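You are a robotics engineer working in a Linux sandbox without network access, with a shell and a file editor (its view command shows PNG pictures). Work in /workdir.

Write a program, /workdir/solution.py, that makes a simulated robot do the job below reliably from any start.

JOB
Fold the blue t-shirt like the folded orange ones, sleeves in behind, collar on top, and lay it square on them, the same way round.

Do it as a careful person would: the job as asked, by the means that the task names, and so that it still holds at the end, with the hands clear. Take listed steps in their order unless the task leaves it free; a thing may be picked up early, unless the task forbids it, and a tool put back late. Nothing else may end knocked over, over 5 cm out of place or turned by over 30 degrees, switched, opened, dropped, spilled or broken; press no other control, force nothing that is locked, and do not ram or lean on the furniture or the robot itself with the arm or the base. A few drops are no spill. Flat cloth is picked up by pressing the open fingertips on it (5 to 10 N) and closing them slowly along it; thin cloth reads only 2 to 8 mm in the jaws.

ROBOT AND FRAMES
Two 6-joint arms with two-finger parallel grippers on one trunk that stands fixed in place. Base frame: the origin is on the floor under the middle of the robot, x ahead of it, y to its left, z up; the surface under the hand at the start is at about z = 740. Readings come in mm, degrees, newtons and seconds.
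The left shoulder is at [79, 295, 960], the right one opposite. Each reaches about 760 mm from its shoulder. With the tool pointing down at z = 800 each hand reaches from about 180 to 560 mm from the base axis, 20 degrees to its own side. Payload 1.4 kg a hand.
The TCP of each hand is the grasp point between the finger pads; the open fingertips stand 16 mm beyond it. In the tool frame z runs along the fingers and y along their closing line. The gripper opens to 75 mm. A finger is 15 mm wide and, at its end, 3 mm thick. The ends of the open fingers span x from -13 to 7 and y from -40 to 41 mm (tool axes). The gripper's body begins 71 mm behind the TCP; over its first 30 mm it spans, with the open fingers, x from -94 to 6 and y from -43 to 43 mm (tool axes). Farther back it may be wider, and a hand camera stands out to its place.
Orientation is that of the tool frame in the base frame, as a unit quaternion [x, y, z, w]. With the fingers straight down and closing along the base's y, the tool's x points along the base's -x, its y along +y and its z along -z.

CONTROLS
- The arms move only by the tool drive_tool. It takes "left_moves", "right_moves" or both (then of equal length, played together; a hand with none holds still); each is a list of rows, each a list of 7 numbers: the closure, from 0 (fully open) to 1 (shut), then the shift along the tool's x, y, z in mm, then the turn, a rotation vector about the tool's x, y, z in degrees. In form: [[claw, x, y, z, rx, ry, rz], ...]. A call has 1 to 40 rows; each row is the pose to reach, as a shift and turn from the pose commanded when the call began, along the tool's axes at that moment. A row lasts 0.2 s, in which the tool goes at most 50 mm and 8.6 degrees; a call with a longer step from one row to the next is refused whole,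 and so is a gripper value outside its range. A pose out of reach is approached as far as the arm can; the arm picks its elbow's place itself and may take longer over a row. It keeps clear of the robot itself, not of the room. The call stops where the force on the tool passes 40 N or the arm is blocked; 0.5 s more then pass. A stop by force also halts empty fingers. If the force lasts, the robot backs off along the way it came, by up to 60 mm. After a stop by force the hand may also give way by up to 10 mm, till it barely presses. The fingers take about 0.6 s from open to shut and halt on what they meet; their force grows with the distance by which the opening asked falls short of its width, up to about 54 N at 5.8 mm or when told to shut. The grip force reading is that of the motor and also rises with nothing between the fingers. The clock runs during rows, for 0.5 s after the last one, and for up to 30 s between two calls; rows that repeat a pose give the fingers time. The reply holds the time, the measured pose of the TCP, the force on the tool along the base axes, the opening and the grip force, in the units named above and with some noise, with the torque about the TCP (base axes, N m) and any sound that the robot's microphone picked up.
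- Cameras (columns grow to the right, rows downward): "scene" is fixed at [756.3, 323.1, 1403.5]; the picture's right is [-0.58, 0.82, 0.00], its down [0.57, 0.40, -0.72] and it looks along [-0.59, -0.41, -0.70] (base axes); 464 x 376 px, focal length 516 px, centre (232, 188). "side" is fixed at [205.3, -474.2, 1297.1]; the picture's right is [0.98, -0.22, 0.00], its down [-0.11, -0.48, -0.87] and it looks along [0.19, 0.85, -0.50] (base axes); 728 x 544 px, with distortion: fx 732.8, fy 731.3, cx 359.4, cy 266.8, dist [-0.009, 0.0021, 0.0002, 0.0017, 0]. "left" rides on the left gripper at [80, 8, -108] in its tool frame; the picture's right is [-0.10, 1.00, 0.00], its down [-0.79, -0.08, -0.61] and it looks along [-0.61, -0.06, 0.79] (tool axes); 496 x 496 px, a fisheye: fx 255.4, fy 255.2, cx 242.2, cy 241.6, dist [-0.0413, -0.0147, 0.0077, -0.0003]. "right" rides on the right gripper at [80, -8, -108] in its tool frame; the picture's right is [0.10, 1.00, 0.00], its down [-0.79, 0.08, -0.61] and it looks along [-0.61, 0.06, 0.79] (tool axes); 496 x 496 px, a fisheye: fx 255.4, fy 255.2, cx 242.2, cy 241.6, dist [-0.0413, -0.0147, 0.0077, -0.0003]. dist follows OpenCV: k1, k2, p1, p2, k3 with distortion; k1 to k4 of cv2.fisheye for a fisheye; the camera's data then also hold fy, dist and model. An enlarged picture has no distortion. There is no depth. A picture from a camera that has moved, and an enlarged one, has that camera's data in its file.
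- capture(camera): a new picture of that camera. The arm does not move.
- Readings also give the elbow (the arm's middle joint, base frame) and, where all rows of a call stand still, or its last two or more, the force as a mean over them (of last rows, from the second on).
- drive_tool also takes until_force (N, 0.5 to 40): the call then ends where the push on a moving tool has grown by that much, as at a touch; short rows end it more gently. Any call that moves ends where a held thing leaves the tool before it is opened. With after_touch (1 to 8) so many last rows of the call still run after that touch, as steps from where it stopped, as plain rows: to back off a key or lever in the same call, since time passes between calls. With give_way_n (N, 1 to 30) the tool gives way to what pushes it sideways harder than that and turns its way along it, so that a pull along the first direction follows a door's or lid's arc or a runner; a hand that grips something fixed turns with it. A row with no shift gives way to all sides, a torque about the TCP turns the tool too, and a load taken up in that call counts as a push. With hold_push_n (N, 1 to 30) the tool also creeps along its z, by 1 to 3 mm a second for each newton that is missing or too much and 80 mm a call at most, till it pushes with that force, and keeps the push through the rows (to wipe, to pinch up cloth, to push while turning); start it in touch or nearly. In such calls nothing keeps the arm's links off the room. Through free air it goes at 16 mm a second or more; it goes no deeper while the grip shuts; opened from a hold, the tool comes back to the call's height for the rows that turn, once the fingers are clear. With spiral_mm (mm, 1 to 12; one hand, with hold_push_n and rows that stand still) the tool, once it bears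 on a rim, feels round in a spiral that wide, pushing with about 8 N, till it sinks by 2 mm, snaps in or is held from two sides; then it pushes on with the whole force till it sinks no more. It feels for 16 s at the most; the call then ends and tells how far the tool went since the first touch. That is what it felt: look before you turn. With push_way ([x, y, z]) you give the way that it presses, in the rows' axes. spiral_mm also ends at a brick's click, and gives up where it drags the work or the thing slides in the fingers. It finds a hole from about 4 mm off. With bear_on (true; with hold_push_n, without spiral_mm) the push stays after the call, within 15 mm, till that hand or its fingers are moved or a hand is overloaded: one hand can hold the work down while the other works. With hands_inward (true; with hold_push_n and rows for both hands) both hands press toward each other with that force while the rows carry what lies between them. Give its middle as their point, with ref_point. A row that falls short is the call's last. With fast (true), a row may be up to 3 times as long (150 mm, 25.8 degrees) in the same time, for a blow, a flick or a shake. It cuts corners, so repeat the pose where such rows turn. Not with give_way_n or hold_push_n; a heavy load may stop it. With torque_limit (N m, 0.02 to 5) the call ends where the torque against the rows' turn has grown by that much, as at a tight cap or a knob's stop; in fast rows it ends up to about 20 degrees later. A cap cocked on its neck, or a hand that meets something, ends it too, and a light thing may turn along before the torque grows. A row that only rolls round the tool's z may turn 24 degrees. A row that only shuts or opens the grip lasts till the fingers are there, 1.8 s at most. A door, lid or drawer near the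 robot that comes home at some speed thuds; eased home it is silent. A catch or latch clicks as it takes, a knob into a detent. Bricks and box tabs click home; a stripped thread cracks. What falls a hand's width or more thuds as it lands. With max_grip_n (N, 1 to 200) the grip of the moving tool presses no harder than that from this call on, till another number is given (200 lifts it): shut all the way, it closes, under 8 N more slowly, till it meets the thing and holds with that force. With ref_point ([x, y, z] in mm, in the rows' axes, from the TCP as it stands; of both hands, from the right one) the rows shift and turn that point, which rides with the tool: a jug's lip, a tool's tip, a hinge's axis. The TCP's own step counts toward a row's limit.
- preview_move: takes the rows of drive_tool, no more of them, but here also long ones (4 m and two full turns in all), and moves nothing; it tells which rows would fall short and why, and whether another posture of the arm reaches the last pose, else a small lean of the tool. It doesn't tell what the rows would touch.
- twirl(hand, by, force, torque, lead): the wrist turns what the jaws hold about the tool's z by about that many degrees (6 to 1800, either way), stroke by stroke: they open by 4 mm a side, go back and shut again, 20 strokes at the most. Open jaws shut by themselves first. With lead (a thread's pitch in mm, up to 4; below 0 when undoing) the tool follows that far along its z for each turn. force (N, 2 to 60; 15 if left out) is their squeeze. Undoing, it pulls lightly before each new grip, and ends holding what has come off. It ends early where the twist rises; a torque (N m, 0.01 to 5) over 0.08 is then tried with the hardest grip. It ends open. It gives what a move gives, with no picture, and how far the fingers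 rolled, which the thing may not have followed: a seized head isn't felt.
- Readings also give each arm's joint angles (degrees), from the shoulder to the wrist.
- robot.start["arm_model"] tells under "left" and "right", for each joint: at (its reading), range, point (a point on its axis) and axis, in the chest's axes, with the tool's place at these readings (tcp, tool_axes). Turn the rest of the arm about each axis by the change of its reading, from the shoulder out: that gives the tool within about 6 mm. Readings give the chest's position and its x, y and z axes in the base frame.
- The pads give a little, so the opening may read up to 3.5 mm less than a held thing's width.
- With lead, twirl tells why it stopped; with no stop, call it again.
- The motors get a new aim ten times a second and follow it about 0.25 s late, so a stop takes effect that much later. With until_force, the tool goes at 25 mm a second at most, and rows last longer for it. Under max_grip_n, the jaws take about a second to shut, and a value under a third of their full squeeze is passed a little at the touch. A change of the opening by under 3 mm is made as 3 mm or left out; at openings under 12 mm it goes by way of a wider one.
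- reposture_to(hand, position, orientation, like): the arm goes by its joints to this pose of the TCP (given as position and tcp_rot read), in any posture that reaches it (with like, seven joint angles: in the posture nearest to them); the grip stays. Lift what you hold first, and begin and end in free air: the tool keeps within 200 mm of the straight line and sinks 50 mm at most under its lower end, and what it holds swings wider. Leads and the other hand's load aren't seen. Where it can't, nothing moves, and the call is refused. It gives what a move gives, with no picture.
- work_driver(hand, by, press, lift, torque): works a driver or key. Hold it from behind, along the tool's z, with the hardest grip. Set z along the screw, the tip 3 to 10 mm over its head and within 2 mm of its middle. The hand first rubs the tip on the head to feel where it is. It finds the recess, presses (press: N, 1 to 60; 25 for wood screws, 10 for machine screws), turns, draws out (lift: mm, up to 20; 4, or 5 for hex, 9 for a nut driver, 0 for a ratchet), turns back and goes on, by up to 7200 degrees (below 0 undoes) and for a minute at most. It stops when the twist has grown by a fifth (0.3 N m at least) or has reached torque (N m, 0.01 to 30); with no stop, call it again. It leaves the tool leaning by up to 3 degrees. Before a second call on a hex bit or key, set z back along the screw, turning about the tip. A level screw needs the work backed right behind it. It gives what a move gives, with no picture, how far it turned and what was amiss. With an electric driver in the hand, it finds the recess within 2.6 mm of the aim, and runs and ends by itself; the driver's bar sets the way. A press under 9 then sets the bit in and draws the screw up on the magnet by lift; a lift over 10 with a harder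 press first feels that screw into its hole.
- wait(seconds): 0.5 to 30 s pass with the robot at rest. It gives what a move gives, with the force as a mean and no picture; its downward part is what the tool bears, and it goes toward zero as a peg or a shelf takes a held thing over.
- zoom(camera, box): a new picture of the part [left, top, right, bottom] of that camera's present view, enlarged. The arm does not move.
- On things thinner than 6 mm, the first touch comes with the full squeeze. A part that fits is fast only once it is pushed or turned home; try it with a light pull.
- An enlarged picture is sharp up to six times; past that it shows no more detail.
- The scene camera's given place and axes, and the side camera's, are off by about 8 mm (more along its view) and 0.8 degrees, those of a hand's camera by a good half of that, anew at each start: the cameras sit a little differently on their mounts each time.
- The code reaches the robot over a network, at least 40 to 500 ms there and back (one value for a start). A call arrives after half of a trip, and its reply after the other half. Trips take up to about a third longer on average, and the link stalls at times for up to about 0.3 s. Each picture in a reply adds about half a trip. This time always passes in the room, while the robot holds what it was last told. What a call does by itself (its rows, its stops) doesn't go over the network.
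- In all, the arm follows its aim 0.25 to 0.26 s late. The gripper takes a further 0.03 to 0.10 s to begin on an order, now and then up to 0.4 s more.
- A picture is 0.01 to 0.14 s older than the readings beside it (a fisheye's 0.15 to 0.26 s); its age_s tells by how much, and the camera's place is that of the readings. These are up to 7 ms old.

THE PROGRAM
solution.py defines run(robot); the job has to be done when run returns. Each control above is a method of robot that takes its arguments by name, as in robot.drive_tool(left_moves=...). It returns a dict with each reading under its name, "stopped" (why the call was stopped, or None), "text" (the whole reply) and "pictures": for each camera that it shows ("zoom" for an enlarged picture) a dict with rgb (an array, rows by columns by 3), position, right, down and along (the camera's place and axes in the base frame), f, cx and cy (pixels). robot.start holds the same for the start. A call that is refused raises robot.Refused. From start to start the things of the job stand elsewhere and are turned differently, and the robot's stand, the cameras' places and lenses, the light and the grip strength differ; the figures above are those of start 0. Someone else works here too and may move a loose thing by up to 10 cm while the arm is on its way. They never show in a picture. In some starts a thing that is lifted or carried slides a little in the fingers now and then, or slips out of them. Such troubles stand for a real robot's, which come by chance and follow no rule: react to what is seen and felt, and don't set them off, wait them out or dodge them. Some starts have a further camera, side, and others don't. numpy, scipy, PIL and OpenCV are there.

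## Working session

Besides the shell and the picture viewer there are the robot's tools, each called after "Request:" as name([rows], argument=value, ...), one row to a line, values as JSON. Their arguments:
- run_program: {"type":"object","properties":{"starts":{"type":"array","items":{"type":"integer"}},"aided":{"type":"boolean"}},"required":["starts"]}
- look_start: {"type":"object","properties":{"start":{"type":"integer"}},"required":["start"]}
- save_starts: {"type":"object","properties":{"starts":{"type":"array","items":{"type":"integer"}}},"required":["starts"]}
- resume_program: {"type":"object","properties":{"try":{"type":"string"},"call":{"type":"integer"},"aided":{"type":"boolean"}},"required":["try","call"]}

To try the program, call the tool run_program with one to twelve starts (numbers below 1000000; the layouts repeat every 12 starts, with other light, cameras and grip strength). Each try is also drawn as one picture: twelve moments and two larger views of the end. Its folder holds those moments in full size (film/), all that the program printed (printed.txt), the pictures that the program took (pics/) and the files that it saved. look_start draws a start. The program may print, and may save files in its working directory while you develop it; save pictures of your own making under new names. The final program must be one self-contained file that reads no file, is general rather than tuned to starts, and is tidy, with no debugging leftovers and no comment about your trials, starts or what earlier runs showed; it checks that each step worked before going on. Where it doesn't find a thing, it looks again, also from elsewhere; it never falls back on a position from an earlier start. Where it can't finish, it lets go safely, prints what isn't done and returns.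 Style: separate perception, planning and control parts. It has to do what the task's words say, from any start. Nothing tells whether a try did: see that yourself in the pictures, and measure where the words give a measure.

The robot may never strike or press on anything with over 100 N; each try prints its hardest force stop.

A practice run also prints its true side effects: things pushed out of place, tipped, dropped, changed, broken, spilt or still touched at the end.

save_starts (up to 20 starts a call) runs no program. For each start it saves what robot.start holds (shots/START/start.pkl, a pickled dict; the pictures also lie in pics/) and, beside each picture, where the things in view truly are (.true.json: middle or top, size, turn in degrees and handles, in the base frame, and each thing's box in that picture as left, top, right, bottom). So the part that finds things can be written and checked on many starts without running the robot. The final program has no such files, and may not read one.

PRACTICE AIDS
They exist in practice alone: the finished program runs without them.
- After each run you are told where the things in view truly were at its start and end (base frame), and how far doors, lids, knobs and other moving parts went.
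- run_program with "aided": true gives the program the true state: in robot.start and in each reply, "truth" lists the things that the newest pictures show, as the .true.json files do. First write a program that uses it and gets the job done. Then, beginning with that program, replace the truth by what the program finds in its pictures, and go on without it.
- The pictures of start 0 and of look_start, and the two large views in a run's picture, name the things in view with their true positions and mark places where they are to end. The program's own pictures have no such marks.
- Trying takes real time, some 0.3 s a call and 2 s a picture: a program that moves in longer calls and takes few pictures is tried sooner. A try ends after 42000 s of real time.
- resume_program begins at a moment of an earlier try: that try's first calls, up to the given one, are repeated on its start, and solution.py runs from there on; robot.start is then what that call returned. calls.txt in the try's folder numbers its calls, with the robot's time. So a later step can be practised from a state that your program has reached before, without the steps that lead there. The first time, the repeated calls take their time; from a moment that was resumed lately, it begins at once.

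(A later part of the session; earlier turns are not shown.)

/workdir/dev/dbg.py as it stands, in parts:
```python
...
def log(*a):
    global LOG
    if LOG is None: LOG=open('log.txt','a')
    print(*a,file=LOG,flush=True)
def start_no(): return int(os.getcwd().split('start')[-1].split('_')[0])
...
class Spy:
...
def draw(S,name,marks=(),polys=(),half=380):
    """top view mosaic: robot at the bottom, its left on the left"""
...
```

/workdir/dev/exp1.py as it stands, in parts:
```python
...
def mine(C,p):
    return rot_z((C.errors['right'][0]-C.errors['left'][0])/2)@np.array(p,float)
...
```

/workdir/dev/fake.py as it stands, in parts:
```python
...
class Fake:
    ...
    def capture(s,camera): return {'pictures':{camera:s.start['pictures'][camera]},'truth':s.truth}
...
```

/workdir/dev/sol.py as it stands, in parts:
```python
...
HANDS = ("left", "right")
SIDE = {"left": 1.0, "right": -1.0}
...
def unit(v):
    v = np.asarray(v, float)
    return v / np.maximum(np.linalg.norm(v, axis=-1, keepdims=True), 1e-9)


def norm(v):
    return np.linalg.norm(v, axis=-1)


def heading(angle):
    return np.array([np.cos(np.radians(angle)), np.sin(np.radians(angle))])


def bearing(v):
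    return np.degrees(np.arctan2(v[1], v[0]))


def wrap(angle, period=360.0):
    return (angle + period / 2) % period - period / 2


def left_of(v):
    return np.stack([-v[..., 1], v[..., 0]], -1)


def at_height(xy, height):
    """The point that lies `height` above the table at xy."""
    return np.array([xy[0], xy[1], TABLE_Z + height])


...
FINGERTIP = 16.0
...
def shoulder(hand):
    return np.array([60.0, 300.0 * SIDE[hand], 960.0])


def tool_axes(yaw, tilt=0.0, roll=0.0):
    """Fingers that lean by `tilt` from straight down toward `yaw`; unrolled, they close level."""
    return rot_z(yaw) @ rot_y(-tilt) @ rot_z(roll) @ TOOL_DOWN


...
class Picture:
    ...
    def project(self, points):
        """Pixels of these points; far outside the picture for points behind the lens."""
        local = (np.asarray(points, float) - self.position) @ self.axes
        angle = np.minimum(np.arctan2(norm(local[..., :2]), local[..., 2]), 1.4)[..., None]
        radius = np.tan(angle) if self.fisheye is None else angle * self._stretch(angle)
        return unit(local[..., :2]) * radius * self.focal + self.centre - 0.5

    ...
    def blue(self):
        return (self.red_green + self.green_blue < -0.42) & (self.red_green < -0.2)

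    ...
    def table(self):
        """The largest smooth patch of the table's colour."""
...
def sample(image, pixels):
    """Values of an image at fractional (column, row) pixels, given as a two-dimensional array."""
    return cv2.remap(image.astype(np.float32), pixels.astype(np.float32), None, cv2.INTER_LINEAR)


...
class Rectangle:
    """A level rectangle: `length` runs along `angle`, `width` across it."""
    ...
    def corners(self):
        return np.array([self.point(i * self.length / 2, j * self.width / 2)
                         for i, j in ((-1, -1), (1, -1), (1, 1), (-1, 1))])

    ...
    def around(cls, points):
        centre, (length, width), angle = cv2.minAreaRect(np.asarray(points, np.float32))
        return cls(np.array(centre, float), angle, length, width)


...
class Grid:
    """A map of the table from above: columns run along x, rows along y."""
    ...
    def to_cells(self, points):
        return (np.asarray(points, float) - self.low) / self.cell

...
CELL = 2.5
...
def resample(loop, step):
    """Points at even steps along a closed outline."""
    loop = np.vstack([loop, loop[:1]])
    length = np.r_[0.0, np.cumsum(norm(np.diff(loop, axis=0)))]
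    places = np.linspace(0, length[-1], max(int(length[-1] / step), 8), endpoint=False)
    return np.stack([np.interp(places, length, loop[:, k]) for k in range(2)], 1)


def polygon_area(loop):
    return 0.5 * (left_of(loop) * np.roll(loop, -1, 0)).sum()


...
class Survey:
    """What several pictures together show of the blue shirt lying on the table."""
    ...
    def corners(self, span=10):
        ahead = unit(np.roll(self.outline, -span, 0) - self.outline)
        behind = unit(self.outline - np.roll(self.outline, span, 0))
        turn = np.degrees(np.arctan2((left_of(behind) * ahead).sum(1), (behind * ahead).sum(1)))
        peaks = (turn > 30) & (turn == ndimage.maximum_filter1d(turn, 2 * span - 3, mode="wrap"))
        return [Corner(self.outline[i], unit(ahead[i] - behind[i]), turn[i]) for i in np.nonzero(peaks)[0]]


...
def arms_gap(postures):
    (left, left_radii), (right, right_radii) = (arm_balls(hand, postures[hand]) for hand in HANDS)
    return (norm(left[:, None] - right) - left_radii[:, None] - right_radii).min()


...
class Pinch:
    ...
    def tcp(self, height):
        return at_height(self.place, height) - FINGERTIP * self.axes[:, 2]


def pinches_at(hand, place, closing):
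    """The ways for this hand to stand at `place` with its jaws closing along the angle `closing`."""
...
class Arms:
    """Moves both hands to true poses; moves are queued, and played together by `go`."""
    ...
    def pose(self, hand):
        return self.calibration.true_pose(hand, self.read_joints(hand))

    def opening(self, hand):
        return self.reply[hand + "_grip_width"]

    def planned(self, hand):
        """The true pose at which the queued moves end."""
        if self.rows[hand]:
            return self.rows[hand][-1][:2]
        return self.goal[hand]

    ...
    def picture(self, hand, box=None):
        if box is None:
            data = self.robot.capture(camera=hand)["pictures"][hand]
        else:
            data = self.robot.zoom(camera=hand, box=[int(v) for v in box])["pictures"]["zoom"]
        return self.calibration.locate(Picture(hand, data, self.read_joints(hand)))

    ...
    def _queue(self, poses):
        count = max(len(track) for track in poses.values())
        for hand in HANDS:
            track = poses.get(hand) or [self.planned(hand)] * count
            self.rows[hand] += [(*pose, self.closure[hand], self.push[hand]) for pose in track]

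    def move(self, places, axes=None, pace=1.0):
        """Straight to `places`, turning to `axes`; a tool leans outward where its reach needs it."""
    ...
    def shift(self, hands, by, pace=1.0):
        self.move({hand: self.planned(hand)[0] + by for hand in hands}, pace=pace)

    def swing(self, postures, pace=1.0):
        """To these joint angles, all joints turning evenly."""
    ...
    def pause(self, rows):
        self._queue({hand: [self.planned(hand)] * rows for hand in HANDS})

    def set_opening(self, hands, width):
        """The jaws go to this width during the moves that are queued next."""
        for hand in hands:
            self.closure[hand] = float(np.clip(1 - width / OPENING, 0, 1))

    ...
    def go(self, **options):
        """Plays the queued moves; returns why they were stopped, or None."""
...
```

```bash
cd /workdir; cat > dev/prim.py <<'E'
"""experimental primitives"""
from dbg import *
from sol import *
from exp1 import calibrate,mine
NAMES=['H0','H1','S0','S1']
def box_for(pic,pts,pad=10):
    px=pic.project(np.c_[pts,np.full(len(pts),750.)]);lo,hi=px.min(0)-pad,px.max(0)+pad;s=min((hi-lo).max(),495);c=np.clip((lo+hi)/2,s/2,496-s/2)
    return [*(c-s/2),*(c+s/2)]
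def look(A,C,robot,c,tag,zoom=False):
    Q={h:np.array([min(-SIDE[h]*bearing(np.r_[c,0]-shoulder(h)),34),-16,85,85,90,0]) for h in HANDS}
    A.swing(Q,pace=2);A.pause(2);A.go()
    P=[A.picture(h) for h in HANDS];S=Survey(P,C.table)
    if zoom:
        S.pictures=P+[A.picture(p.hand,box_for(p,S.outline)) for p in P];robot.capture(camera='scene')
    b=blue(robot.truth);S.own=np.array([mine(C,p)[:2] for p in b['own_corners']]);S.neck=mine(C,b['neck'])[:2];S.open=b['lies_open']
    draw(S,f'top_{tag}.png',[(p,n,(0,255,255)) for p,n in zip(S.own,NAMES)]+[(S.neck,'N',(0,255,255))])
    log('LOOK',tag,'area',int(S.area),'print',int(S.print.sum()*CELL**2),'open',b['lies_open'],b['own_corners'],b['neck'],'top',b['top_z'])
    return S
def options(h,place,closing,devs):
    out=[]
    for dev in devs:
        for p in pinches_at(h,place,closing+dev): out.append((abs(dev)/60+p.tilt/60+abs(p.joints[5])/200,p))
    return sorted(out,key=lambda o:o[0])[:4]
LOOSE=(0,-20,20,-40,40,-65,65,90)
def pair(a,b,devs=LOOSE,fixed=False):
    """a,b = (place, closing)"""
    best=None
    for l,r in((a,b),) if fixed else((a,b),(b,a)):
        if r[0][1]-l[0][1]>60: continue
        for c1,p1 in options('left',*l,devs):
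            for c2,p2 in options('right',*r,devs):
                if arms_gap({'left':p1.joints,'right':p2.joints})>10 and(best is None or c1+c2<best[0]): best=(c1+c2,{'left':p1,'right':p2})
    return best and best[1]
def grab(A,P,width=75,force=7,slide=np.zeros(2),n=4,height=0):
    A.set_opening(P,width)
    A.move({h:p.tcp(90) for h,p in P.items()},{h:p.axes for h,p in P.items()},pace=2);A.go()
    A.move({h:p.tcp(25+height) for h,p in P.items()});A.move({h:p.tcp(0) for h,p in P.items()},pace=.2)
    for f in(.5,1):
        for h in P:A.push[h]=force*f
        A.pause(1)
    for i in range(n+1):
        A.set_opening(P,width*(1-i/n))
        for h in P:A.push[h]=force+.05*(i%2)*10
        A._queue({h:[(p.tcp(0)+np.r_[slide,0]*min((i+1)/n,1),p.axes)] for h,p in P.items()})
    A.pause(1);stop=A.go()
    log('GRAB',stop,*[(h,p.place,int(p.yaw),p.tilt,'err',A.pose(h)[0]+FINGERTIP*A.pose(h)[1][:,2]-at_height(p.place+slide,0),A.opening(h)) for h,p in P.items()])
    for h in P:A.push[h]=0
    return not stop and min(A.opening(h) for h in P)>1.5
def let_go(A,hands=HANDS):
    A.set_opening(hands,75);A.pause(2);A.shift(hands,[0,0,120],pace=2)
def hang(A,P,yc,stretch,shakes=4,z=1280):
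    d=P['left'].place-P['right'].place;S_=norm(d);turn=90-bearing(d)
    ax={h:tool_axes(np.clip(wrap(P[h].yaw+turn),-95,95)) for h in HANDS}
    at=lambda x,z,s:{h:np.array([x,yc+SIDE[h]*s/2,z]) for h in HANDS}
    A.shift(HANDS,[0,0,100],pace=1.3);A.move(at(500,z,S_),ax,pace=2)
    if stretch:
        for _ in range(6):
            S_+=90;A.move(at(500,z,S_));A.pause(1);A.go();gap=norm(A.pose('left')[0]-A.pose('right')[0]);log('STRETCH',int(S_),int(gap))
            if S_-gap>40 or S_>680 or min(A.opening(h) for h in HANDS)<1: break
        S_=gap-5
    for _ in range(shakes): A.move(at(635,z,S_-15),pace=3);A.move(at(500,z,S_-15),pace=3)
    return at,S_
E
cat > dev/exp3.py <<'E'
from prim import *
def corner_spot(k,depth=28): return (k.tip+depth*k.inward,bearing(k.inward)+90)
def frame(S):
    o=S.own;mid=(o[0]+o[1])/2;u=unit(o[1]-o[0]);v=left_of(u)*np.sign(left_of(u)@(S.neck-mid));return mid,u,v
def span_on(S,p,d):
    t=np.arange(-100,600,2.);m=sample(S.mask,S.grid.to_cells(p+t[:,None]*d)[None])[0]>.5
    return t[m].min(),t[m].max()
def line_spots(S,off,inset=22):
    mid,u,v=frame(S);a,b=span_on(S,mid+off*u,v)
    return mid+off*u+(a+inset)*v,mid+off*u+(b-inset)*v
def drop(A,at,S_,xe,depth=430):
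    A.move(at(min(xe+depth+10,725),756+depth+30,S_),pace=1.5);A.pause(1);A.move(at(xe+25,800,S_),pace=1.2);A.move(at(xe,770,S_))
def release(A,P,out,mode,width):
    out=np.r_[out,0];base={h:A.planned(h) for h in P}
    if mode=='press':
        for h in P:A.push[h]=3
        A.pause(1)
    for i in range(4):
        A.set_opening(P,width*i/3 if i else 0);A._queue({h:[(base[h][0]+out*width/2*min((i+1)/3,1),base[h][1])] for h in P})
    for h in P:A.push[h]=0
    if mode=='sweep': A.shift(P,out*width*.8+[0,0,12],pace=.6)
    A.shift(P,[0,0,100],pace=1.5)
def run(robot):
    robot=Spy(robot);st=start_no();v_=[0,1,2,3,6,7,9,10,11,12,13,14].index(st)
    width=[75,55][v_%2];mode=['plain','sweep','press'][v_//2%3];asym=v_<6 or v_>9;log('VAR',width,mode,asym)
    C,A=calibrate(robot);x0=C.table.centre[0]-C.table.width/2 if C.table.length>C.table.width else C.table.centre[0]-C.table.length/2
    xe=x0+65;yc=100;c=mine(C,blue(robot.truth)['centre'])[:2];tried=[]
    for it in range(6):
        S=look(A,C,robot,c,it,zoom=it>1);K=S.corners();c=np.array([450,yc]);lab={}
        up=S.print.sum()*CELL**2>2500
        if S.open>=.8 and up: break
        if it==5: return
        for i,(n,p) in enumerate(zip(NAMES,S.own)):
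            k=min(K,key=lambda k:norm(k.tip-p))
            if norm(k.tip-p)<35 and np.sort(norm(S.own-p))[1]>80: lab[n]=k
        cand=[]
        mid,u,v=frame(S)
        if S.open>=.7 and abs(u[0])>.6:
            off=150*np.sign(u[0])*(-1 if up else 1);cand.append(('seam',*[(p,bearing(u)) for p in line_spots(S,off)]))
        cand+=[(a+b,corner_spot(lab[a]),corner_spot(lab[b])) for a,b in(('H0','S1'),('H1','S0'),('H0','H1'),('S0','S1'),('H0','S0'),('H1','S1')) if a in lab and b in lab and tried[-1:]!=[a+b]]
        if it and 'S1' in lab: cand.append(('apex',corner_spot(lab['S1']),corner_spot(max(K,key=lambda k:k.tip[0]))))
        cand+=[('far',corner_spot(a),corner_spot(b)) for a,b in sorted(itertools.combinations(K,2),key=lambda ab:-norm(ab[0].tip-ab[1].tip))]
        for name,a,b in cand:
            P=pair(a,b)
            if P: break
        log('PAIR',name,list(lab));tried.append(name)
        if not grab(A,P): let_go(A);tried.pop();continue
        at,S_=hang(A,P,yc,name!='seam');drop(A,at,S_,xe);let_go(A)
    # first side: the near fold line
    mid,u,v=frame(S);u=u*np.sign(u[0]);P=pair(*[(p,bearing(u)) for p in line_spots(S,-107*np.sign(frame(S)[1][0]))],devs=(0,))
    if not P: log('no pinch');return
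    if not grab(A,P,width,slide=u*width/2*asym): return let_go(A),A.go()
    at,S_=hang(A,P,yc,False,shakes=1,z=1200);S_+=15;xf=x0+70
    A.move(at(xf+420,756+400,S_),pace=1.5);A.pause(1);A.move(at(xf+45,790,S_));A.move(at(xf,760,S_),pace=.5)
    release(A,P,np.array([-1,0]),mode,width);S=look(A,C,robot,c,'6a',True)
    # second side
    mid,u,v=frame(S);e=S.outline[(abs(S.outline[:,1]-yc)<150)&(S.outline[:,0]<xf+60)];k=np.polyfit(e[:,1],e[:,0],1);v=unit([k[0],1]);u=-left_of(v);near=np.array([np.polyval(k,yc),yc])
    a,b=span_on(S,near+212*u-300*v,v);spots=[near+212*u+(t-300)*v for t in(a+22,b-22)];log('SECOND',near,u,b-a)
    P=pair(*[(p,bearing(u)) for p in spots],devs=(0,))
    if not P: log('no pinch');return
    if not grab(A,P,width,slide=-u*width/2*asym): return let_go(A),A.go()
    to=lambda du,h:{k:at_height(p.place+du*u+SIDE[k]*6*v,h+16) for k,p in P.items()}
    A.move(to(-60,70));A.move(to(-130,150));A.move(to(-190,190));A.pause(2);A.move(to(-170,160));A.move(to(-60,30),pace=.8);A.move(to(-width/2,4),pace=.5)
    release(A,P,u,mode,width);S=look(A,C,robot,c,'6b',True)
    # half fold and place
    R=Rectangle.around(S.outline);log('STRIP',R)
    up=S.grid.points[S.print].mean(0);v=R.along if R.length>R.width else left_of(R.along);v=v*np.sign(v@(S.neck-R.centre))
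    spot=R.centre-8*v;o=options('right',spot,bearing(v),(0,))
    if not o: log('no pinch');return
    P={'right':o[0][1]};p=P['right']
    if not grab(A,P,75): return let_go(A),A.go()
    t=[t for t in robot.truth if 'orange' in t['name']] or [t for t in robot.start['truth'] if 'orange' in t['name']]
    pc=mine(C,t[0]['centre'])[:2];ang=t[0]['yaw']+90+bearing(mine(C,[1,0,0]));w=heading(ang);yaw=wrap(p.yaw+ang-bearing(v));log('PILE',pc,ang,'yaw',yaw)
    A.shift(['right'],[0,0,330],pace=1);A.pause(1);A.go();A.picture('left');robot.capture(camera='scene')
    on=lambda s,h:{'right':np.r_[pc+s*w,781+h+16]}
    A.move(on(150,250),{'right':tool_axes(yaw)},pace=1.2);A.pause(3);A.move(on(135,215));A.move(on(-70,30),pace=.8);A.move(on(-92,14),pace=.5)
    release(A,P,-w,mode if mode!='press' else 'plain',60)
    A.swing({'right':np.array([bearing(np.r_[pc,0]-shoulder('right')),-5,80,85,90,0]),'left':np.array([45,-16,85,85,90,0.])},pace=2);A.pause(2);A.go()
    for h in HANDS:
        p=A.picture(h);A.picture(h,box_for(p,Rectangle(pc,ang,330,330).corners()))
    log('END',robot.truth)
E
cat > solution.py <<'E'
import sys
sys.path.insert(0,'/workdir/dev')
from exp3 import run
E
cat > dev/dry3.py <<'E'
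import os,sys;sys.path.insert(0,'/workdir/dev')
os.makedirs('/tmp/x_start0',exist_ok=True);os.chdir('/tmp/x_start0');open('log.txt','w')
from fake import *
import exp3,prim,dbg,sol
C=pickle.load(open('/workdir/runs/006_start0/cal.pkl','rb'))
def calibrate(robot):
    for h in HANDS: C.errors[h][:]=0
    return C,Arms(robot,C)
exp3.calibrate=calibrate
T=np.array([(-172,0),(172,0),(172,290),(230,260),(280,370),(170,440),(60,465),(0,450),(-60,465),(-170,440),(-280,370),(-230,260),(-172,290)],float)
n=[0]
def look(A,C,robot,c,tag,zoom=False):
    Q={h:np.array([min(-SIDE[h]*bearing(np.r_[c,0]-shoulder(h)),34),-16,85,85,90,0]) for h in HANDS}
    A.swing(Q,pace=2);A.pause(2);A.go()
    S=Survey.__new__(Survey);S.grid=g=Grid((0,-500),(900,600),CELL);P=T.copy()
    if tag=='6a': P[:,0]=np.maximum(P[:,0],-107)
    if tag=='6b': P[:,0]=np.clip(P[:,0],-107,107)
    x={0:430,1:430,2:430}.get(tag,340);W=lambda P:np.c_[x+P[:,0],P[:,1]-130]
    m=np.zeros(g.shape,np.uint8);cv2.fillPoly(m,[g.to_cells(W(P)).astype(np.int32)],1);S.mask=m>0;S.print=S.mask&(tag!=1)
    S.outline=resample(W(P),4.);S.outline=S.outline if polygon_area(S.outline)>0 else S.outline[::-1];S.own=W(T[[0,1,4,10]]);S.neck=W(T[7:8])[0];S.open={0:.5,1:.9}.get(tag,.9)
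    return S
exp3.look=look
exp3.run(Fake(0));print(open('log.txt').read())
E
python3 dev/dry3.py 2>&1 | cut -c1-220
```

```text
Traceback (most recent call last):
  File "/workdir/dev/dry3.py", line 23, in <module>
    exp3.run(Fake(0));print(open('log.txt').read())
    ~~~~~~~~^^^^^^^^^
  File "/workdir/dev/exp3.py", line 73, in run
    pc=mine(C,t[0]['centre'])[:2];ang=t[0]['yaw']+90+bearing(mine(C,[1,0,0]));w=heading(ang);yaw=wrap(p.yaw+ang-bearing(v));log('PILE',pc,ang,'yaw',yaw)
              ~^^^
IndexError: list index out of range
```

```bash
cd /workdir; python3 - <<'E'
p='dev/exp3.py';s=open(p).read()
s=s.replace("""    t=[t for t in robot.truth if 'orange' in t['name']] or [t for t in robot.start['truth'] if 'orange' in t['name']]
""","""    t=[dict(zip(('centre','yaw'),PILES[st%12]))]
""")
s=s.replace("def corner_spot","PILES={k:((v[0],v[1],771),v[2]) for k,v in enumerate([(560,-316,-92),(450,-377,-80),(494,-412,-107),(443,-321,-93),(141,-578,-158),(611,74,-58),(536,-462,-105),(416,-426,-103),(109,-698,-122),(512,-353,-114),(469,-330,-65),(569,-292,-111)])}\ndef corner_spot")
open(p,'w').write(s)
E
python3 dev/dry3.py 2>&1 | cut -c1-220
```

```text
VAR 75 plain True
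#1 drive_tool t=1.8 real=0/0 rows=5 {'fast': True} L [256, 198, 1124] F[0, 0, 0] w5.0 R [243, -177, 1124] F[0, 0, 0] w5.0 
PAIR H1S0 ['H0', 'H1', 'S0', 'S1']
#2 drive_tool t=3.8 real=0/0 rows=6 {'fast': True} L [676, 229, 852] F[0, 0, 0] w5.0 R [579, -104, 852] F[0, 0, 0] w5.0 
#3 drive_tool t=7.2 real=0/0 rows=13  L [641, 232, 715] F[0, 0, 0] w5.0 R [559, -109, 730] F[0, 0, 0] w5.0 
GRAB None ('left', array([682.5, 232.2]), 17, 35, 'err', array([-38.8,   2.9, -47. ]), 5.0) ('right', array([ 582.1, -109.9]), -44, 25, 'err', array([-22.4,  -5. , -31.8]), 5.0)
#4 drive_tool t=10.0 real=0/0 rows=10 {'fast': True} L [498, 323, 1285] F[0, 0, 0] w5.0 R [498, -124, 1286] F[0, 0, 0] w5.0 
STRETCH 446 446
#5 drive_tool t=11.2 real=0/0 rows=2  L [498, 368, 1285] F[0, 0, 0] w5.0 R [498, -169, 1285] F[0, 0, 0] w5.0 
STRETCH 536 536
#6 drive_tool t=12.4 real=0/0 rows=2  L [498, 413, 1285] F[0, 0, 0] w5.0 R [498, -213, 1285] F[0, 0, 0] w5.0 
STRETCH 626 626
#7 drive_tool t=13.6 real=0/0 rows=2  L [498, 458, 1286] F[0, 0, 0] w5.0 R [498, -258, 1285] F[0, 0, 0] w5.0 
STRETCH 716 716
#8 drive_tool t=21.8 real=0/0 rows=37 {'fast': True} L [256, 199, 1124] F[0, 0, 0] w5.0 R [243, -177, 1124] F[0, 0, 0] w5.0 
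PAIR seam ['H0', 'H1', 'S0', 'S1']
#9 drive_tool t=23.6 real=0/0 rows=5 {'fast': True} L [582, 294, 852] F[0, 0, 0] w5.0 R [582, -115, 851] F[0, 0, 0] w5.0 
#10 drive_tool t=27.0 real=0/1 rows=13  L [568, 290, 734] F[0, 0, 0] w5.0 R [565, -126, 728] F[0, 0, 0] w5.0 
GRAB None ('left', array([580., 294.]), -90, 0, 'err', array([-16.3,  -4.1, -27.6]), 5.0) ('right', array([ 580., -108.]), 90, 30, 'err', array([-19.6, -11.9, -32.4]), 5.0)
#11 drive_tool t=35.8 real=0/1 rows=40 {'fast': True} L [278, 301, 801] F[0, 0, 0] w5.0 R [278, -100, 802] F[0, 0, 0] w5.0 
#12 drive_tool t=39.0 real=0/1 rows=12 {'fast': True} L [256, 199, 1124] F[0, 0, 0] w5.0 R [243, -177, 1124] F[0, 0, 0] w5.0 
#13 drive_tool t=41.4 real=0/1 rows=8 {'fast': True} L [324, 304, 848] F[0, 0, 0] w5.0 R [324, -107, 849] F[0, 0, 0] w5.0 
#14 drive_tool t=44.8 real=0/1 rows=13  L [352, 308, 748] F[0, 0, 0] w5.0 R [354, -108, 746] F[0, 0, 0] w5.0 
GRAB None ('left', array([323., 304.]), 90, 0, 'err', array([-10.9,   3.9,  -9.8]), 5.0) ('right', array([ 323., -108.]), 90, 0, 'err', array([ -8.9,  -1.3, -13.3]), 5.0)
#15 drive_tool t=53.6 real=0/1 rows=40 {'fast': True} L [275, 261, 990] F[0, 0, 0] w5.0 R [260, -120, 994] F[0, 0, 0] w5.0 
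#16 drive_tool t=55.6 real=0/1 rows=6 {'fast': True} L [256, 199, 1124] F[0, 0, 0] w5.0 R [243, -177, 1124] F[0, 0, 0] w5.0 
SECOND [233. 100.] [ 1. -0.] 456.0
#17 drive_tool t=58.0 real=0/1 rows=8 {'fast': True} L [447, 304, 849] F[0, 0, 0] w5.0 R [446, -107, 850] F[0, 0, 0] w5.0 
#18 drive_tool t=61.4 real=0/1 rows=13  L [398, 308, 746] F[0, 0, 0] w5.0 R [400, -108, 743] F[0, 0, 0] w5.0 
GRAB None ('left', array([445., 304.]), 90, 0, 'err', array([-12.5,   3.9, -12.8]), 5.0) ('right', array([ 445., -108.]), 90, 0, 'err', array([-10.4,  -1.5, -16.3]), 5.0)
#19 drive_tool t=68.8 real=0/1 rows=33 {'fast': True} L [256, 199, 1124] F[0, 0, 0] w5.0 R [243, -177, 1124] F[0, 0, 0] w5.0 
STRIP Rectangle(centre=array([340. , 102.4]), angle=90.0, length=464.79339599609375, width=214.0)
#20 drive_tool t=70.6 real=0/1 rows=5 {'fast': True} L [256, 199, 1124] F[0, 0, 0] w5.0 R [341, 96, 851] F[0, 0, 0] w5.0 
#21 drive_tool t=74.0 real=0/1 rows=13  L [256, 199, 1124] F[0, 0, 0] w5.0 R [339, 87, 737] F[0, 0, 0] w5.0 
GRAB None ('right', array([340. ,  94.4]), 0, 0, 'err', array([ -3.3, -10.8, -23.9]), 5.0)
PILE [ 560. -316.] -2.0 yaw -92.0
#22 drive_tool t=76.6 real=0/1 rows=9 {'fast': True} L [256, 199, 1124] F[0, 0, 0] w5.0 R [340, 94, 1091] F[0, 0, 0] w5.0 
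#23 capture left real=0
#24 capture scene real=0
#25 drive_tool t=85.4 real=0/1 rows=40 {'fast': True} L [216, 144, 1124] F[0, 0, 0] w5.0 R [319, -308, 1105] F[0, 0, 0] w5.0 
#26 capture left real=0
#27 zoom left real=0
#28 capture right real=0
#29 zoom right real=0
END [{'name': 'blue t-shirt', 'centre': [490.0, 77.0, 766.0], 'corners': [[499.0, -56.0, 769.0], [604.0, 113.0, 743.0], [475.0, 226.0, 748.0], [366.0, 42.0, 745.0]], 'top_z': 820.0, 'own_corners': [[435.0, 53.0, 746.0], 
```

Request:
run_program(starts=[0,1,2,3,6,7,9,10,11,12,13,14], aided=true)

```text
start 0: the program ran to its end; ended at 124 s after 69 calls; force stops 0; side effects: none; picture: runs/009_start0/film.png
truly, at the start (base frame, mm): blue t-shirt middle [490.0, 77.0, 766.0], its own corners (two of the hem, then the upper outer ends) [[435.0, 53.0, 746.0], [461.0, 101.0, 742.0], [500.0, 44.0, 741.0], [486.0, 223.0, 747.0]], the middle of its top edge [529.0, 116.0, 742.0], 20% lying open; folded orange t-shirt middle [560.0, -316.0, 771.0], turned -92.0 degrees; folded orange t-shirt middle [557.0, -315.0, 750.0], turned -95.0 degrees
truly, at the end (base frame, mm): blue t-shirt middle [304.0, 118.0, 750.0], its own corners (two of the hem, then the upper outer ends) [[265.0, 300.0, 788.0], [445.0, 150.0, 741.0], [229.0, -155.0, 755.0], [463.0, 239.0, 741.0]], the middle of its top edge [372.0, -24.0, 742.0], 44% lying open

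start 1: the program ran to its end; ended at 101 s after 50 calls; force stops 0; side effects: none; picture: runs/009_start1/film.png
truly, at the start (base frame, mm): blue t-shirt middle [498.0, 130.0, 766.0], its own corners (two of the hem, then the upper outer ends) [[442.0, 109.0, 746.0], [471.0, 155.0, 742.0], [507.0, 96.0, 741.0], [504.0, 276.0, 747.0]], the middle of its top edge [540.0, 166.0, 742.0], 20% lying open; folded orange t-shirt middle [450.0, -377.0, 771.0], turned -80.0 degrees; folded orange t-shirt middle [450.0, -367.0, 750.0], turned -83.0 degrees
truly, at the end (base frame, mm): blue t-shirt middle [372.0, 115.0, 748.0], its own corners (two of the hem, then the upper outer ends) [[277.0, -109.0, 751.0], [479.0, -104.0, 742.0], [508.0, 274.0, 742.0], [533.0, 196.0, 743.0]], the middle of its top edge [285.0, 314.0, 742.0], 53% lying open; folded orange t-shirt middle [450.0, -377.0, 771.0], turned -80.0 degrees

start 2: the program crashed; ended at 105 s after 63 calls; force stops 0; side effects: ct tee is still touched; picture: runs/009_start2/film.png
truly, at the start (base frame, mm): blue t-shirt middle [445.0, -49.0, 766.0], its own corners (two of the hem, then the upper outer ends) [[386.0, -50.0, 746.0], [428.0, -17.0, 742.0], [442.0, -84.0, 741.0], [498.0, 87.0, 747.0]], the middle of its top edge [497.0, -29.0, 742.0], 20% lying open; folded orange t-shirt middle [494.0, -412.0, 771.0], turned -107.0 degrees; folded orange t-shirt middle [492.0, -409.0, 750.0], turned -110.0 degrees
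truly, at the end (base frame, mm): blue t-shirt middle [446.0, 114.0, 748.0], its own corners (two of the hem, then the upper outer ends) [[522.0, -82.0, 760.0], [305.0, -68.0, 765.0], [364.0, 302.0, 752.0], [690.0, 135.0, 743.0]], the middle of its top edge [532.0, 294.0, 752.0], 67% lying open; folded orange t-shirt middle [492.0, -409.0, 750.0], turned -110.0 degrees; folded orange t-shirt middle [494.0, -412.0, 771.0], turned -107.0 degrees
Traceback (most recent call last):
  File "/workdir/dev/exp3.py", line 49, in run
    at,S_=hang(A,P,yc,name!='seam');drop(A,at,S_,xe);let_go(A)
                                    ~~~~^^^^^^^^^^^^
  File "/workdir/dev/exp3.py", line 13, in drop
    A.move(at(min(xe+depth+10,725),756+depth+30,S_),pace=1.5);A.pause(1);A.move(at(xe+25,800,S_),pace=1.2);A.move(at(xe,770,S_))
    ~~~~~~^^^^^^^^^^^^^^^^^^^^^^^^^^^^^^^^^^^^^^^^^^^^^^^^^^^
  File "/workdir/dev/sol.py", line 660, in move
    raise Failure(f"the {hand} hand cannot reach {np.round(position)}")
sol.Failure: the right hand cannot reach [ 725.   -4. 1216.]

start 3: the program ran to its end; ended at 144 s after 72 calls; force stops 0; side effects: none; picture: runs/009_start3/film.png
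truly, at the start (base frame, mm): blue t-shirt middle [553.0, 35.0, 766.0], its own corners (two of the hem, then the upper outer ends) [[507.0, -4.0, 746.0], [518.0, 49.0, 742.0], [572.0, 6.0, 741.0], [508.0, 174.0, 747.0]], the middle of its top edge [580.0, 83.0, 742.0], 20% lying open; folded orange t-shirt middle [443.0, -321.0, 771.0], turned -93.0 degrees; folded orange t-shirt middle [441.0, -320.0, 750.0], turned -96.0 degrees
truly, at the end (base frame, mm): blue t-shirt middle [351.0, 89.0, 748.0], its own corners (two of the hem, then the upper outer ends) [[321.0, -206.0, 742.0], [475.0, 59.0, 749.0], [292.0, 358.0, 741.0], [511.0, -36.0, 741.0]], the middle of its top edge [438.0, 238.0, 742.0], 50% lying open; folded orange t-shirt middle [443.0, -321.0, 771.0], turned -93.0 degrees; folded orange t-shirt middle [441.0, -320.0, 750.0], turned -96.0 degrees

start 6: the program crashed; ended at 52 s after 39 calls; force stops 0; side effects: ct tee is still touched; picture: runs/009_start6/film.png
truly, at the start (base frame, mm): blue t-shirt middle [551.0, -87.0, 766.0], its own corners (two of the hem, then the upper outer ends) [[498.0, -113.0, 746.0], [521.0, -65.0, 742.0], [563.0, -120.0, 741.0], [541.0, 59.0, 747.0]], the middle of its top edge [589.0, -46.0, 742.0], 20% lying open
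truly, at the end (base frame, mm): blue t-shirt middle [608.0, 34.0, 1155.0], its own corners (two of the hem, then the upper outer ends) [[642.0, -48.0, 1274.0], [625.0, -14.0, 1004.0], [619.0, -108.0, 1058.0], [628.0, 286.0, 1268.0]], the middle of its top edge [636.0, 10.0, 1277.0], 17% lying open
Traceback (most recent call last):
  File "/workdir/dev/exp3.py", line 48, in run
    if not grab(A,P): let_go(A);tried.pop();continue
           ~~~~^^^^^
  File "/workdir/dev/prim.py", line 35, in grab
    A.set_opening(P,width)
    ~~~~~~~~~~~~~^^^^^^^^^
  File "/workdir/dev/sol.py", line 683, in set_opening
    for hand in hands:
                ^^^^^
TypeError: 'NoneType' object is not iterable

start 7: the program ran to its end; ended at 141 s after 71 calls; force stops 0; side effects: none; picture: runs/009_start7/film.png
truly, at the start (base frame, mm): blue t-shirt middle [427.0, 49.0, 766.0], its own corners (two of the hem, then the upper outer ends) [[373.0, 24.0, 746.0], [397.0, 72.0, 742.0], [438.0, 16.0, 741.0], [419.0, 195.0, 747.0]], the middle of its top edge [465.0, 89.0, 742.0], 20% lying open; folded orange t-shirt middle [416.0, -426.0, 771.0], turned -103.0 degrees; folded orange t-shirt middle [415.0, -426.0, 750.0], turned -106.0 degrees
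truly, at the end (base frame, mm): blue t-shirt middle [314.0, 88.0, 748.0], its own corners (two of the hem, then the upper outer ends) [[421.0, 27.0, 746.0], [273.0, -182.0, 745.0], [473.0, -76.0, 741.0], [287.0, 368.0, 761.0]], the middle of its top edge [427.0, 207.0, 742.0], 53% lying open

start 9: the program crashed; ended at 72 s after 43 calls; force stops 0; side effects: ct tee is still touched; picture: runs/009_start9/film.png
truly, at the start (base frame, mm): blue t-shirt middle [520.0, 70.0, 766.0], its own corners (two of the hem, then the upper outer ends) [[461.0, 64.0, 746.0], [500.0, 101.0, 742.0], [520.0, 35.0, 741.0], [562.0, 210.0, 747.0]], the middle of its top edge [570.0, 95.0, 742.0], 20% lying open; folded orange t-shirt middle [512.0, -353.0, 771.0], turned -114.0 degrees; folded orange t-shirt middle [511.0, -345.0, 750.0], turned -116.0 degrees
truly, at the end (base frame, mm): blue t-shirt middle [445.0, 92.0, 924.0], its own corners (two of the hem, then the upper outer ends) [[355.0, 108.0, 1109.0], [485.0, -32.0, 1109.0], [473.0, -81.0, 745.0], [471.0, 211.0, 856.0]], the middle of its top edge [407.0, 109.0, 742.0], 16% lying open
Traceback (most recent call last):
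  File "/workdir/dev/exp3.py", line 49, in run
    at,S_=hang(A,P,yc,name!='seam');drop(A,at,S_,xe);let_go(A)
                                    ~~~~^^^^^^^^^^^^
  File "/workdir/dev/exp3.py", line 13, in drop
    A.move(at(min(xe+depth+10,725),756+depth+30,S_),pace=1.5);A.pause(1);A.move(at(xe+25,800,S_),pace=1.2);A.move(at(xe,770,S_))
    ~~~~~~^^^^^^^^^^^^^^^^^^^^^^^^^^^^^^^^^^^^^^^^^^^^^^^^^^^
  File "/workdir/dev/sol.py", line 660, in move
    raise Failure(f"the {hand} hand cannot reach {np.round(position)}")
sol.Failure: the right hand cannot reach [ 725.    5. 1216.]

start 10: the program crashed; ended at 95 s after 45 calls; force stops 0; side effects: ct tee is still touched; picture: runs/009_start10/film.png
truly, at the start (base frame, mm): blue t-shirt middle [499.0, 90.0, 766.0], its own corners (two of the hem, then the upper outer ends) [[454.0, 50.0, 746.0], [464.0, 103.0, 742.0], [519.0, 61.0, 741.0], [452.0, 228.0, 747.0]], the middle of its top edge [525.0, 139.0, 742.0], 20% lying open; folded orange t-shirt middle [469.0, -330.0, 771.0], turned -65.0 degrees; folded orange t-shirt middle [466.0, -327.0, 750.0], turned -68.0 degrees
truly, at the end (base frame, mm): blue t-shirt middle [513.0, 337.0, 1035.0], its own corners (two of the hem, then the upper outer ends) [[450.0, 281.0, 976.0], [532.0, 307.0, 789.0], [507.0, 250.0, 824.0], [501.0, 436.0, 1287.0]], the middle of its top edge [565.0, 348.0, 1074.0], 12% lying open
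Traceback (most recent call last):
  File "/workdir/dev/exp3.py", line 49, in run
    at,S_=hang(A,P,yc,name!='seam');drop(A,at,S_,xe);let_go(A)
                                    ~~~~^^^^^^^^^^^^
  File "/workdir/dev/exp3.py", line 13, in drop
    A.move(at(min(xe+depth+10,725),756+depth+30,S_),pace=1.5);A.pause(1);A.move(at(xe+25,800,S_),pace=1.2);A.move(at(xe,770,S_))
                                                                         ~~~~~~^^^^^^^^^^^^^^^^^^^^^^^^^^^
  File "/workdir/dev/sol.py", line 660, in move
    raise Failure(f"the {hand} hand cannot reach {np.round(position)}")
sol.Failure: the left hand cannot reach [348. 403. 821.]

start 11: the program ran to its end; ended at 146 s after 67 calls; force stops 0; side effects: none; picture: runs/009_start11/film.png
truly, at the start (base frame, mm): blue t-shirt middle [500.0, 82.0, 766.0], its own corners (two of the hem, then the upper outer ends) [[446.0, 57.0, 746.0], [470.0, 105.0, 742.0], [511.0, 49.0, 741.0], [493.0, 228.0, 747.0]], the middle of its top edge [539.0, 122.0, 742.0], 20% lying open; folded orange t-shirt middle [569.0, -292.0, 771.0], turned -111.0 degrees; folded orange t-shirt middle [568.0, -286.0, 750.0], turned -114.0 degrees
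truly, at the end (base frame, mm): blue t-shirt middle [415.0, 68.0, 745.0], its own corners (two of the hem, then the upper outer ends) [[315.0, 257.0, 748.0], [514.0, 345.0, 743.0], [694.0, 13.0, 741.0], [283.0, -112.0, 758.0]], the middle of its top edge [458.0, -135.0, 742.0], 86% lying open

start 12: the program ran to its end; ended at 116 s after 69 calls; force stops 0; side effects: ct tee is still touched; picture: runs/009_start12/film.png
truly, at the start (base frame, mm): blue t-shirt middle [490.0, 77.0, 766.0], its own corners (two of the hem, then the upper outer ends) [[435.0, 53.0, 746.0], [461.0, 100.0, 742.0], [500.0, 44.0, 741.0], [487.0, 223.0, 747.0]], the middle of its top edge [529.0, 116.0, 742.0], 20% lying open
truly, at the end (base frame, mm): blue t-shirt middle [359.0, 139.0, 747.0], its own corners (two of the hem, then the upper outer ends) [[315.0, -118.0, 742.0], [464.0, -95.0, 742.0], [550.0, 262.0, 741.0], [374.0, 244.0, 741.0]], the middle of its top edge [285.0, 334.0, 742.0], 60% lying open; folded orange t-shirt middle [557.0, -315.0, 750.0], turned -95.0 degrees; folded orange t-shirt middle [559.0, -316.0, 771.0], turned -92.0 degrees

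start 13: the program crashed; ended at 98 s after 54 calls; force stops 0; side effects: ct tee is still touched; picture: runs/009_start13/film.png
truly, at the start (base frame, mm): blue t-shirt middle [498.0, 130.0, 766.0], its own corners (two of the hem, then the upper outer ends) [[442.0, 109.0, 746.0], [471.0, 155.0, 742.0], [507.0, 96.0, 741.0], [504.0, 276.0, 747.0]], the middle of its top edge [540.0, 166.0, 742.0], 20% lying open; folded orange t-shirt middle [450.0, -377.0, 771.0], turned -80.0 degrees; folded orange t-shirt middle [450.0, -367.0, 750.0], turned -83.0 degrees
truly, at the end (base frame, mm): blue t-shirt middle [496.0, -123.0, 1011.0], its own corners (two of the hem, then the upper outer ends) [[492.0, -93.0, 923.0], [510.0, -207.0, 748.0], [463.0, -37.0, 808.0], [527.0, -225.0, 1267.0]], the middle of its top edge [555.0, -81.0, 1062.0], 12% lying open
Traceback (most recent call last):
  File "/workdir/dev/exp3.py", line 49, in run
    at,S_=hang(A,P,yc,name!='seam');drop(A,at,S_,xe);let_go(A)
                                    ~~~~^^^^^^^^^^^^
  File "/workdir/dev/exp3.py", line 13, in drop
    A.move(at(min(xe+depth+10,725),756+depth+30,S_),pace=1.5);A.pause(1);A.move(at(xe+25,800,S_),pace=1.2);A.move(at(xe,770,S_))
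                                                                         ~~~~~~^^^^^^^^^^^^^^^^^^^^^^^^^^^
  File "/workdir/dev/sol.py", line 660, in move
    raise Failure(f"the {hand} hand cannot reach {np.round(position)}")
sol.Failure: the left hand cannot reach [342. 394. 862.]

start 14: the program crashed; ended at 55 s after 34 calls; force stops 0; side effects: ct tee is still touched; picture: runs/009_start14/film.png
truly, at the start (base frame, mm): blue t-shirt middle [445.0, -49.0, 766.0], its own corners (two of the hem, then the upper outer ends) [[386.0, -50.0, 746.0], [428.0, -17.0, 742.0], [442.0, -84.0, 741.0], [498.0, 87.0, 747.0]], the middle of its top edge [497.0, -29.0, 742.0], 20% lying open; folded orange t-shirt middle [494.0, -412.0, 771.0], turned -107.0 degrees; folded orange t-shirt middle [492.0, -409.0, 750.0], turned -110.0 degrees
truly, at the end (base frame, mm): blue t-shirt middle [482.0, 415.0, 1043.0], its own corners (two of the hem, then the upper outer ends) [[486.0, 526.0, 993.0], [512.0, 581.0, 844.0], [478.0, 494.0, 858.0], [492.0, 378.0, 1279.0]], the middle of its top edge [525.0, 384.0, 1074.0], 21% lying open
Traceback (most recent call last):
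  File "/workdir/dev/exp3.py", line 49, in run
    at,S_=hang(A,P,yc,name!='seam');drop(A,at,S_,xe);let_go(A)
                                    ~~~~^^^^^^^^^^^^
  File "/workdir/dev/exp3.py", line 13, in drop
    A.move(at(min(xe+depth+10,725),756+depth+30,S_),pace=1.5);A.pause(1);A.move(at(xe+25,800,S_),pace=1.2);A.move(at(xe,770,S_))
                                                                         ~~~~~~^^^^^^^^^^^^^^^^^^^^^^^^^^^
  File "/workdir/dev/sol.py", line 660, in move
    raise Failure(f"the {hand} hand cannot reach {np.round(position)}")
sol.Failure: the left hand cannot reach [364. 345. 822.]
```

```bash
cd /workdir; cat > dev/rows.py <<'E'
import sys,glob,cv2,numpy as np
# rows.py out run size starts... : one row of top views per start
out,run,size=sys.argv[1],sys.argv[2],int(sys.argv[3]);R=[]
for s in sys.argv[4:]:
    ims=[]
    for f in sorted(glob.glob(f'/workdir/runs/{run}_start{s}/top_*.png'))[1:]:
        im=cv2.resize(cv2.imread(f),(size,size),interpolation=cv2.INTER_AREA);cv2.putText(im,f's{s} '+f.split('top_')[1][:-4],(3,14),0,.5,(0,0,0),1);ims.append(im)
    if ims: R.append(np.hstack(ims))
W=max(r.shape[1] for r in R)
cv2.imwrite(out,np.vstack([np.pad(r,((0,0),(0,W-r.shape[1]),(0,0))) for r in R]))
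E
python3 dev/rows.py /tmp/m1.png 009 320 0 1 2 3 7; python3 dev/rows.py /tmp/m2.png 009 320 9 10 11 12 13 6
for s in 0 1 2 3 6 7 9 10 11 12 13 14; do echo "== $s"; grep -E "VAR|PAIR|GRAB|STRETCH|stopp|no pinch|SECOND" runs/009_start$s/log.txt | grep -v '^#' | sed -E "s/array\(|\)|\(|'//g; s/err, \[[^]]*\],//g; s/ +/ /g" | cut -c1-130 | tr '\n' ';' | sed 's/;STRETCH/ ~/g; s/;PAIR/\nPAIR/g'; echo; done
```

```text
== 0
VAR 75 plain True
PAIR far [S1];GRAB None left, [465.9, 186.3], 81, 0, 4.1 right, [499.1, -18.2], 107, 5, 6.3 ~ 297 288 ~ 387 373 ~ 477 421
PAIR H0S1 [H0, S1];GRAB None left, [248.8, 282.2], -94, 0, 4.1 right, [394.5, 31.4], -10, 0, 10.7 ~ 380 339
PAIR S0S1 [S0, S1];GRAB None left, [249.3, 248.9], 72, 0, 3.3 right, [ 365.7, -137. ], 115, 0, 15.2 ~ 493 482 ~ 583 524
PAIR H1S0 [H0, H1, S0, S1];GRAB None left, [502.7, -45.7], -50, 20, 7.4 right, [ 261.5, -146.9], 73, 0, 4.1 ~ 351 304
PAIR far [S1];GRAB None left, [480.6, 291.7], 52, 0, 5.9 right, [252.9, -20.5], 35, 0, 7.4 ~ 476 457 ~ 566 496;
== 1
VAR 55 plain True
PAIR far [S1];GRAB None left, [486.1, 244.1], 73, 0, 5.1 right, [504.2, 42. ], 89, 25, 6.5 ~ 292 289 ~ 382 379 ~ 472 433 ~ 562 465
PAIR H0S1 [H0, S1];GRAB None left, [250.5, 328.1], 90, 0, 3.1 right, [468.2, 76.5], 7, 20, 5.4 ~ 422 396 ~ 512 429;GRAB None left, [435.8, 281. ], 65, 0, 2.0 right, [276.4, -63.9], 65, 0, 5.4;SECOND [274.9 100. ] [1. 0.] 134.0;no pinch;
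== 2
VAR 75 sweep True
PAIR far [S1];GRAB None left, [480.5, 61.7], 42, 0, 4.3 right, [ 429.3, -140.6], 87, 0, 8.6 ~ 298 293 ~ 388 375 ~ 478 420
PAIR H0S1 [H0, S1];GRAB None left, [308.6, 267.1], -90, 0, 4.7 right, [442.5, 6.4], -10, 0, 7.8 ~ 383 347 ~ 473 374
PAIR H1S1 [H1, S1];GRAB None left, [318.9, 261.3], 78, 0, 3.1 right, [510.5, -69.5], -7, 5, 4.3 ~ 472 464 ~ 562 526 ~ 652 566
PAIR H1S0 [H1, S0, S1];GRAB None left, [497.5, -17.9], -33, 15, 4.7 right, [ 288.6, -204.6], 96, 0, 5.1 ~ 370 336 ~ 460 369
PAIR seam [H0, H1, S0, S1];GRAB None left, [581.7, 240.4], -93, 0, 5.1 right, [567.6, 32.8], 86, 45, 4.3;
== 3
VAR 55 sweep True
PAIR far [S1];GRAB None left, [498.9, 128.4], -86, 0, 7.8 right, [598.1, -62.8], 77, 35, 6.1 ~ 305 299 ~ 395 390 ~ 485 450 ~ 575 483
PAIR H0S1 [H0, S1];GRAB None left, [286.5, 232. ], -79, 0, 4.6 right, [521.6, 75. ], 19, 30, 6.1 ~ 372 358 ~ 462 399
PAIR H1S0 [H1, S0, S1];GRAB None left, [529.3, 205.5], 28, 0, 6.1 right, [523.7, -95.8], -48, 0, 6.4 ~ 391 355 ~ 481 385
PAIR H0S1 [H0, H1, S1];GRAB None left, [644.4, 213.4], -1, 25, 4.1 right, [547.2, -96.9], 127, 0, 4.6 ~ 415 370
PAIR H0S0 [H0, S0];GRAB None left, [668.1, 158.9], -9, 35, 6.4 right, [321.4, -76.9], 90, 0, 5.2 ~ 509 502 ~ 599 563 ~ 689 598;
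== 6
VAR 75 press True
PAIR far [S1];GRAB None left, [534.3, 31.8], -98, 20, 4.6 right, [ 587.5, -177.9], 126, 0, 5.7 ~ 306 305 ~ 396 395 ~ 486 456 ~ 576 492
PAIR H0S1 [H0, S1];GRAB None left, [322.2, 307.1], -74, 0, 4.6 right, [489.2, 73.7], 5, 25, 4.1 ~ 376 336
PAIR far [];
== 7
VAR 55 press True
PAIR far [S1];GRAB None left, [407.3, 169.4], 75, 0, 4.8 right, [447.7, -33. ], 110, 0, 8.1 ~ 296 295 ~ 386 372 ~ 476 417
PAIR apex [S1];GRAB None left, [280.8, 249.2], -87, 0, 3.8 right, [391.2, 42.1], 19, 0, 6.8 ~ 324 280
PAIR H1S1 [H1, S1];GRAB None left, [284.4, 224. ], -83, 0, 3.4 right, [452.1, -8.6], 43, 5, 6.9 ~ 376 378 ~ 466 463 ~ 556 533 ~ 646 579
PAIR H1S0 [H1, S0, S1];GRAB None left, [462.4, 30.2], -5, 0, 6.1 right, [ 266. , -175.6], 81, 0, 3.9 ~ 374 330
PAIR H1S1 [H1, S0, S1];GRAB None left, [621.3, 130.1], -11, 25, 5.5 right, [253.1, -56.1], 103, 0, 4.2 ~ 502 487 ~ 592 533;
== 9
VAR 75 plain False
PAIR far [S1];GRAB None left, [544.9, 173.3], 68, 0, 4.6 right, [504.2, -22.6], 57, 10, 7.2 ~ 290 282 ~ 380 332
PAIR H0S1 [H0, S1];GRAB None left, [316.5, 234.3], -82, 0, 4.1 right, [489.7, 5.5], -21, 10, 3.8 ~ 376 359 ~ 466 399
PAIR H0H1 [H0, H1, S1];GRAB None left, [320.1, -63.5], -108, 0, 3.8 right, [526.3, -85. ], -66, 0, 2.6 ~ 297 195;
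== 10
VAR 55 plain False
PAIR far [S1];GRAB None left, [439.6, 192.5], -83, 0, 5.7 right, [543.3, 5.4], 80, 25, 4.6 ~ 303 277 ~ 393 317
PAIR apex [S1];GRAB None left, [323.6, 241.2], -87, 0, 7.0 right, [461.5, -36. ], -31, 0, 6.2 ~ 399 368 ~ 489 397
PAIR H1S1 [H1, S1];GRAB None left, [303.5, 291.9], -87, 0, 6.6 right, [585.9, 85.7], 11, 45, 5.7 ~ 439 434 ~ 529 494; TEXT stopped in row 2 right hand: the held thing left the tool; the commanded pose is now the measured one ~ 619 611;
== 11
VAR 75 sweep False
PAIR far [S1];GRAB None left, [475.6, 202.4], -94, 0, 7.2 right, [525.6, 1.9], 96, 25, 4.6 ~ 296 266 ~ 386 303
PAIR S0S1 [S0, S1];GRAB None left, [257.6, 227.6], -67, 0, 11.0 right, [373.2, -91.2], 104, 0, 5.3 ~ 429 413 ~ 519 457
PAIR H1S0 [H1, S0, S1];GRAB None left, [460.1, 116.3], -20, 0, 3.8 right, [ 265.2, -102.5], 79, 0, 4.9 ~ 383 362 ~ 473 398
PAIR seam [H0, H1, S0, S1];GRAB None left, [269.5, 273.9], -67, 0, 6.1 right, [394.6, -31.5], 112, 0, 6.5
PAIR H0S1 [H0, H1, S1];GRAB None left, [486.7, 251.7], 38, 0, 6.1 right, [485.9, -81.8], -18, 0, 6.8 ~ 423 375;
== 12
VAR 55 sweep False
PAIR far [S1];GRAB None left, [466.1, 190.1], 77, 0, 4.2 right, [498.5, -14.8], 109, 5, 6.5 ~ 297 293 ~ 387 378 ~ 477 426
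PAIR H0S1 [H0, S1];GRAB None left, [257.3, 292.2], -90, 0, 4.0 right, [425.5, 35.9], -11, 0, 4.8 ~ 396 370 ~ 486 405
PAIR H1S0 [H1, S0, S1];GRAB None left, [484.4, 171.3], 20, 0, 7.6 right, [ 473.7, -108. ], -50, 0, 6.0 ~ 369 298
PAIR H0S1 [H0, S1];GRAB None left, [472.6, 303.8], 23, 0, 4.0 right, [455.9, 19.1], -29, 0, 4.3 ~ 375 358 ~ 465 392;GRAB None left, [371.2, 295. ], 75, 0, 5.4 right, [277.9, -75.4], 75, 0, 3.2; TEXT left hand out of reach, approached as far as the arm can: row 38 row 38: the arm would meet the robots body; short by 16.0 m;SECOND [264.4 100. ] [ 1. -0.] 138.0;no pinch;
== 13
VAR 75 press True
PAIR far [S1];GRAB None left, [484.9, 240.9], 77, 0, 6.2 right, [503.8, 38.2], 92, 25, 5.5 ~ 293 288 ~ 383 377 ~ 473 447 ~ 563 487
PAIR H0S1 [H0, S1];GRAB None left, [246.2, 332.9], 93, 0, 3.6 right, [445.5, 91.9], 15, 15, 5.0 ~ 402 374 ~ 492 407
PAIR far [S0];GRAB None left, [576.1, 169.1], -2, 15, 6.2 right, [259.8, -65. ], 47, 0, 8.6 ~ 483 465 ~ 573 507
PAIR S0S1 [S0, S1];GRAB None left, [247. , 298.6], -67, 0, 7.4 right, [504.5, -32.9], -39, 5, 4.6 ~ 509 473; TEXT stopped in row 2 left hand: the held thing left the tool; the commanded pose is now the measured one ~ 599 593;
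== 14
VAR 55 press True
PAIR far [S1];GRAB None left, [478. , 63.5], 41, 0, 4.7 right, [ 427.8, -133.1], 85, 0, 7.9 ~ 292 291 ~ 382 369 ~ 472 407
PAIR apex [S1];GRAB None left, [290.5, 256.3], -88, 0, 4.0 right, [428.1, -37.4], -49, 0, 7.9 ~ 414 386; TEXT stopped in row 2 right hand: the held thing left the tool; the commanded pose is now the measured one ~ 504 495;
```

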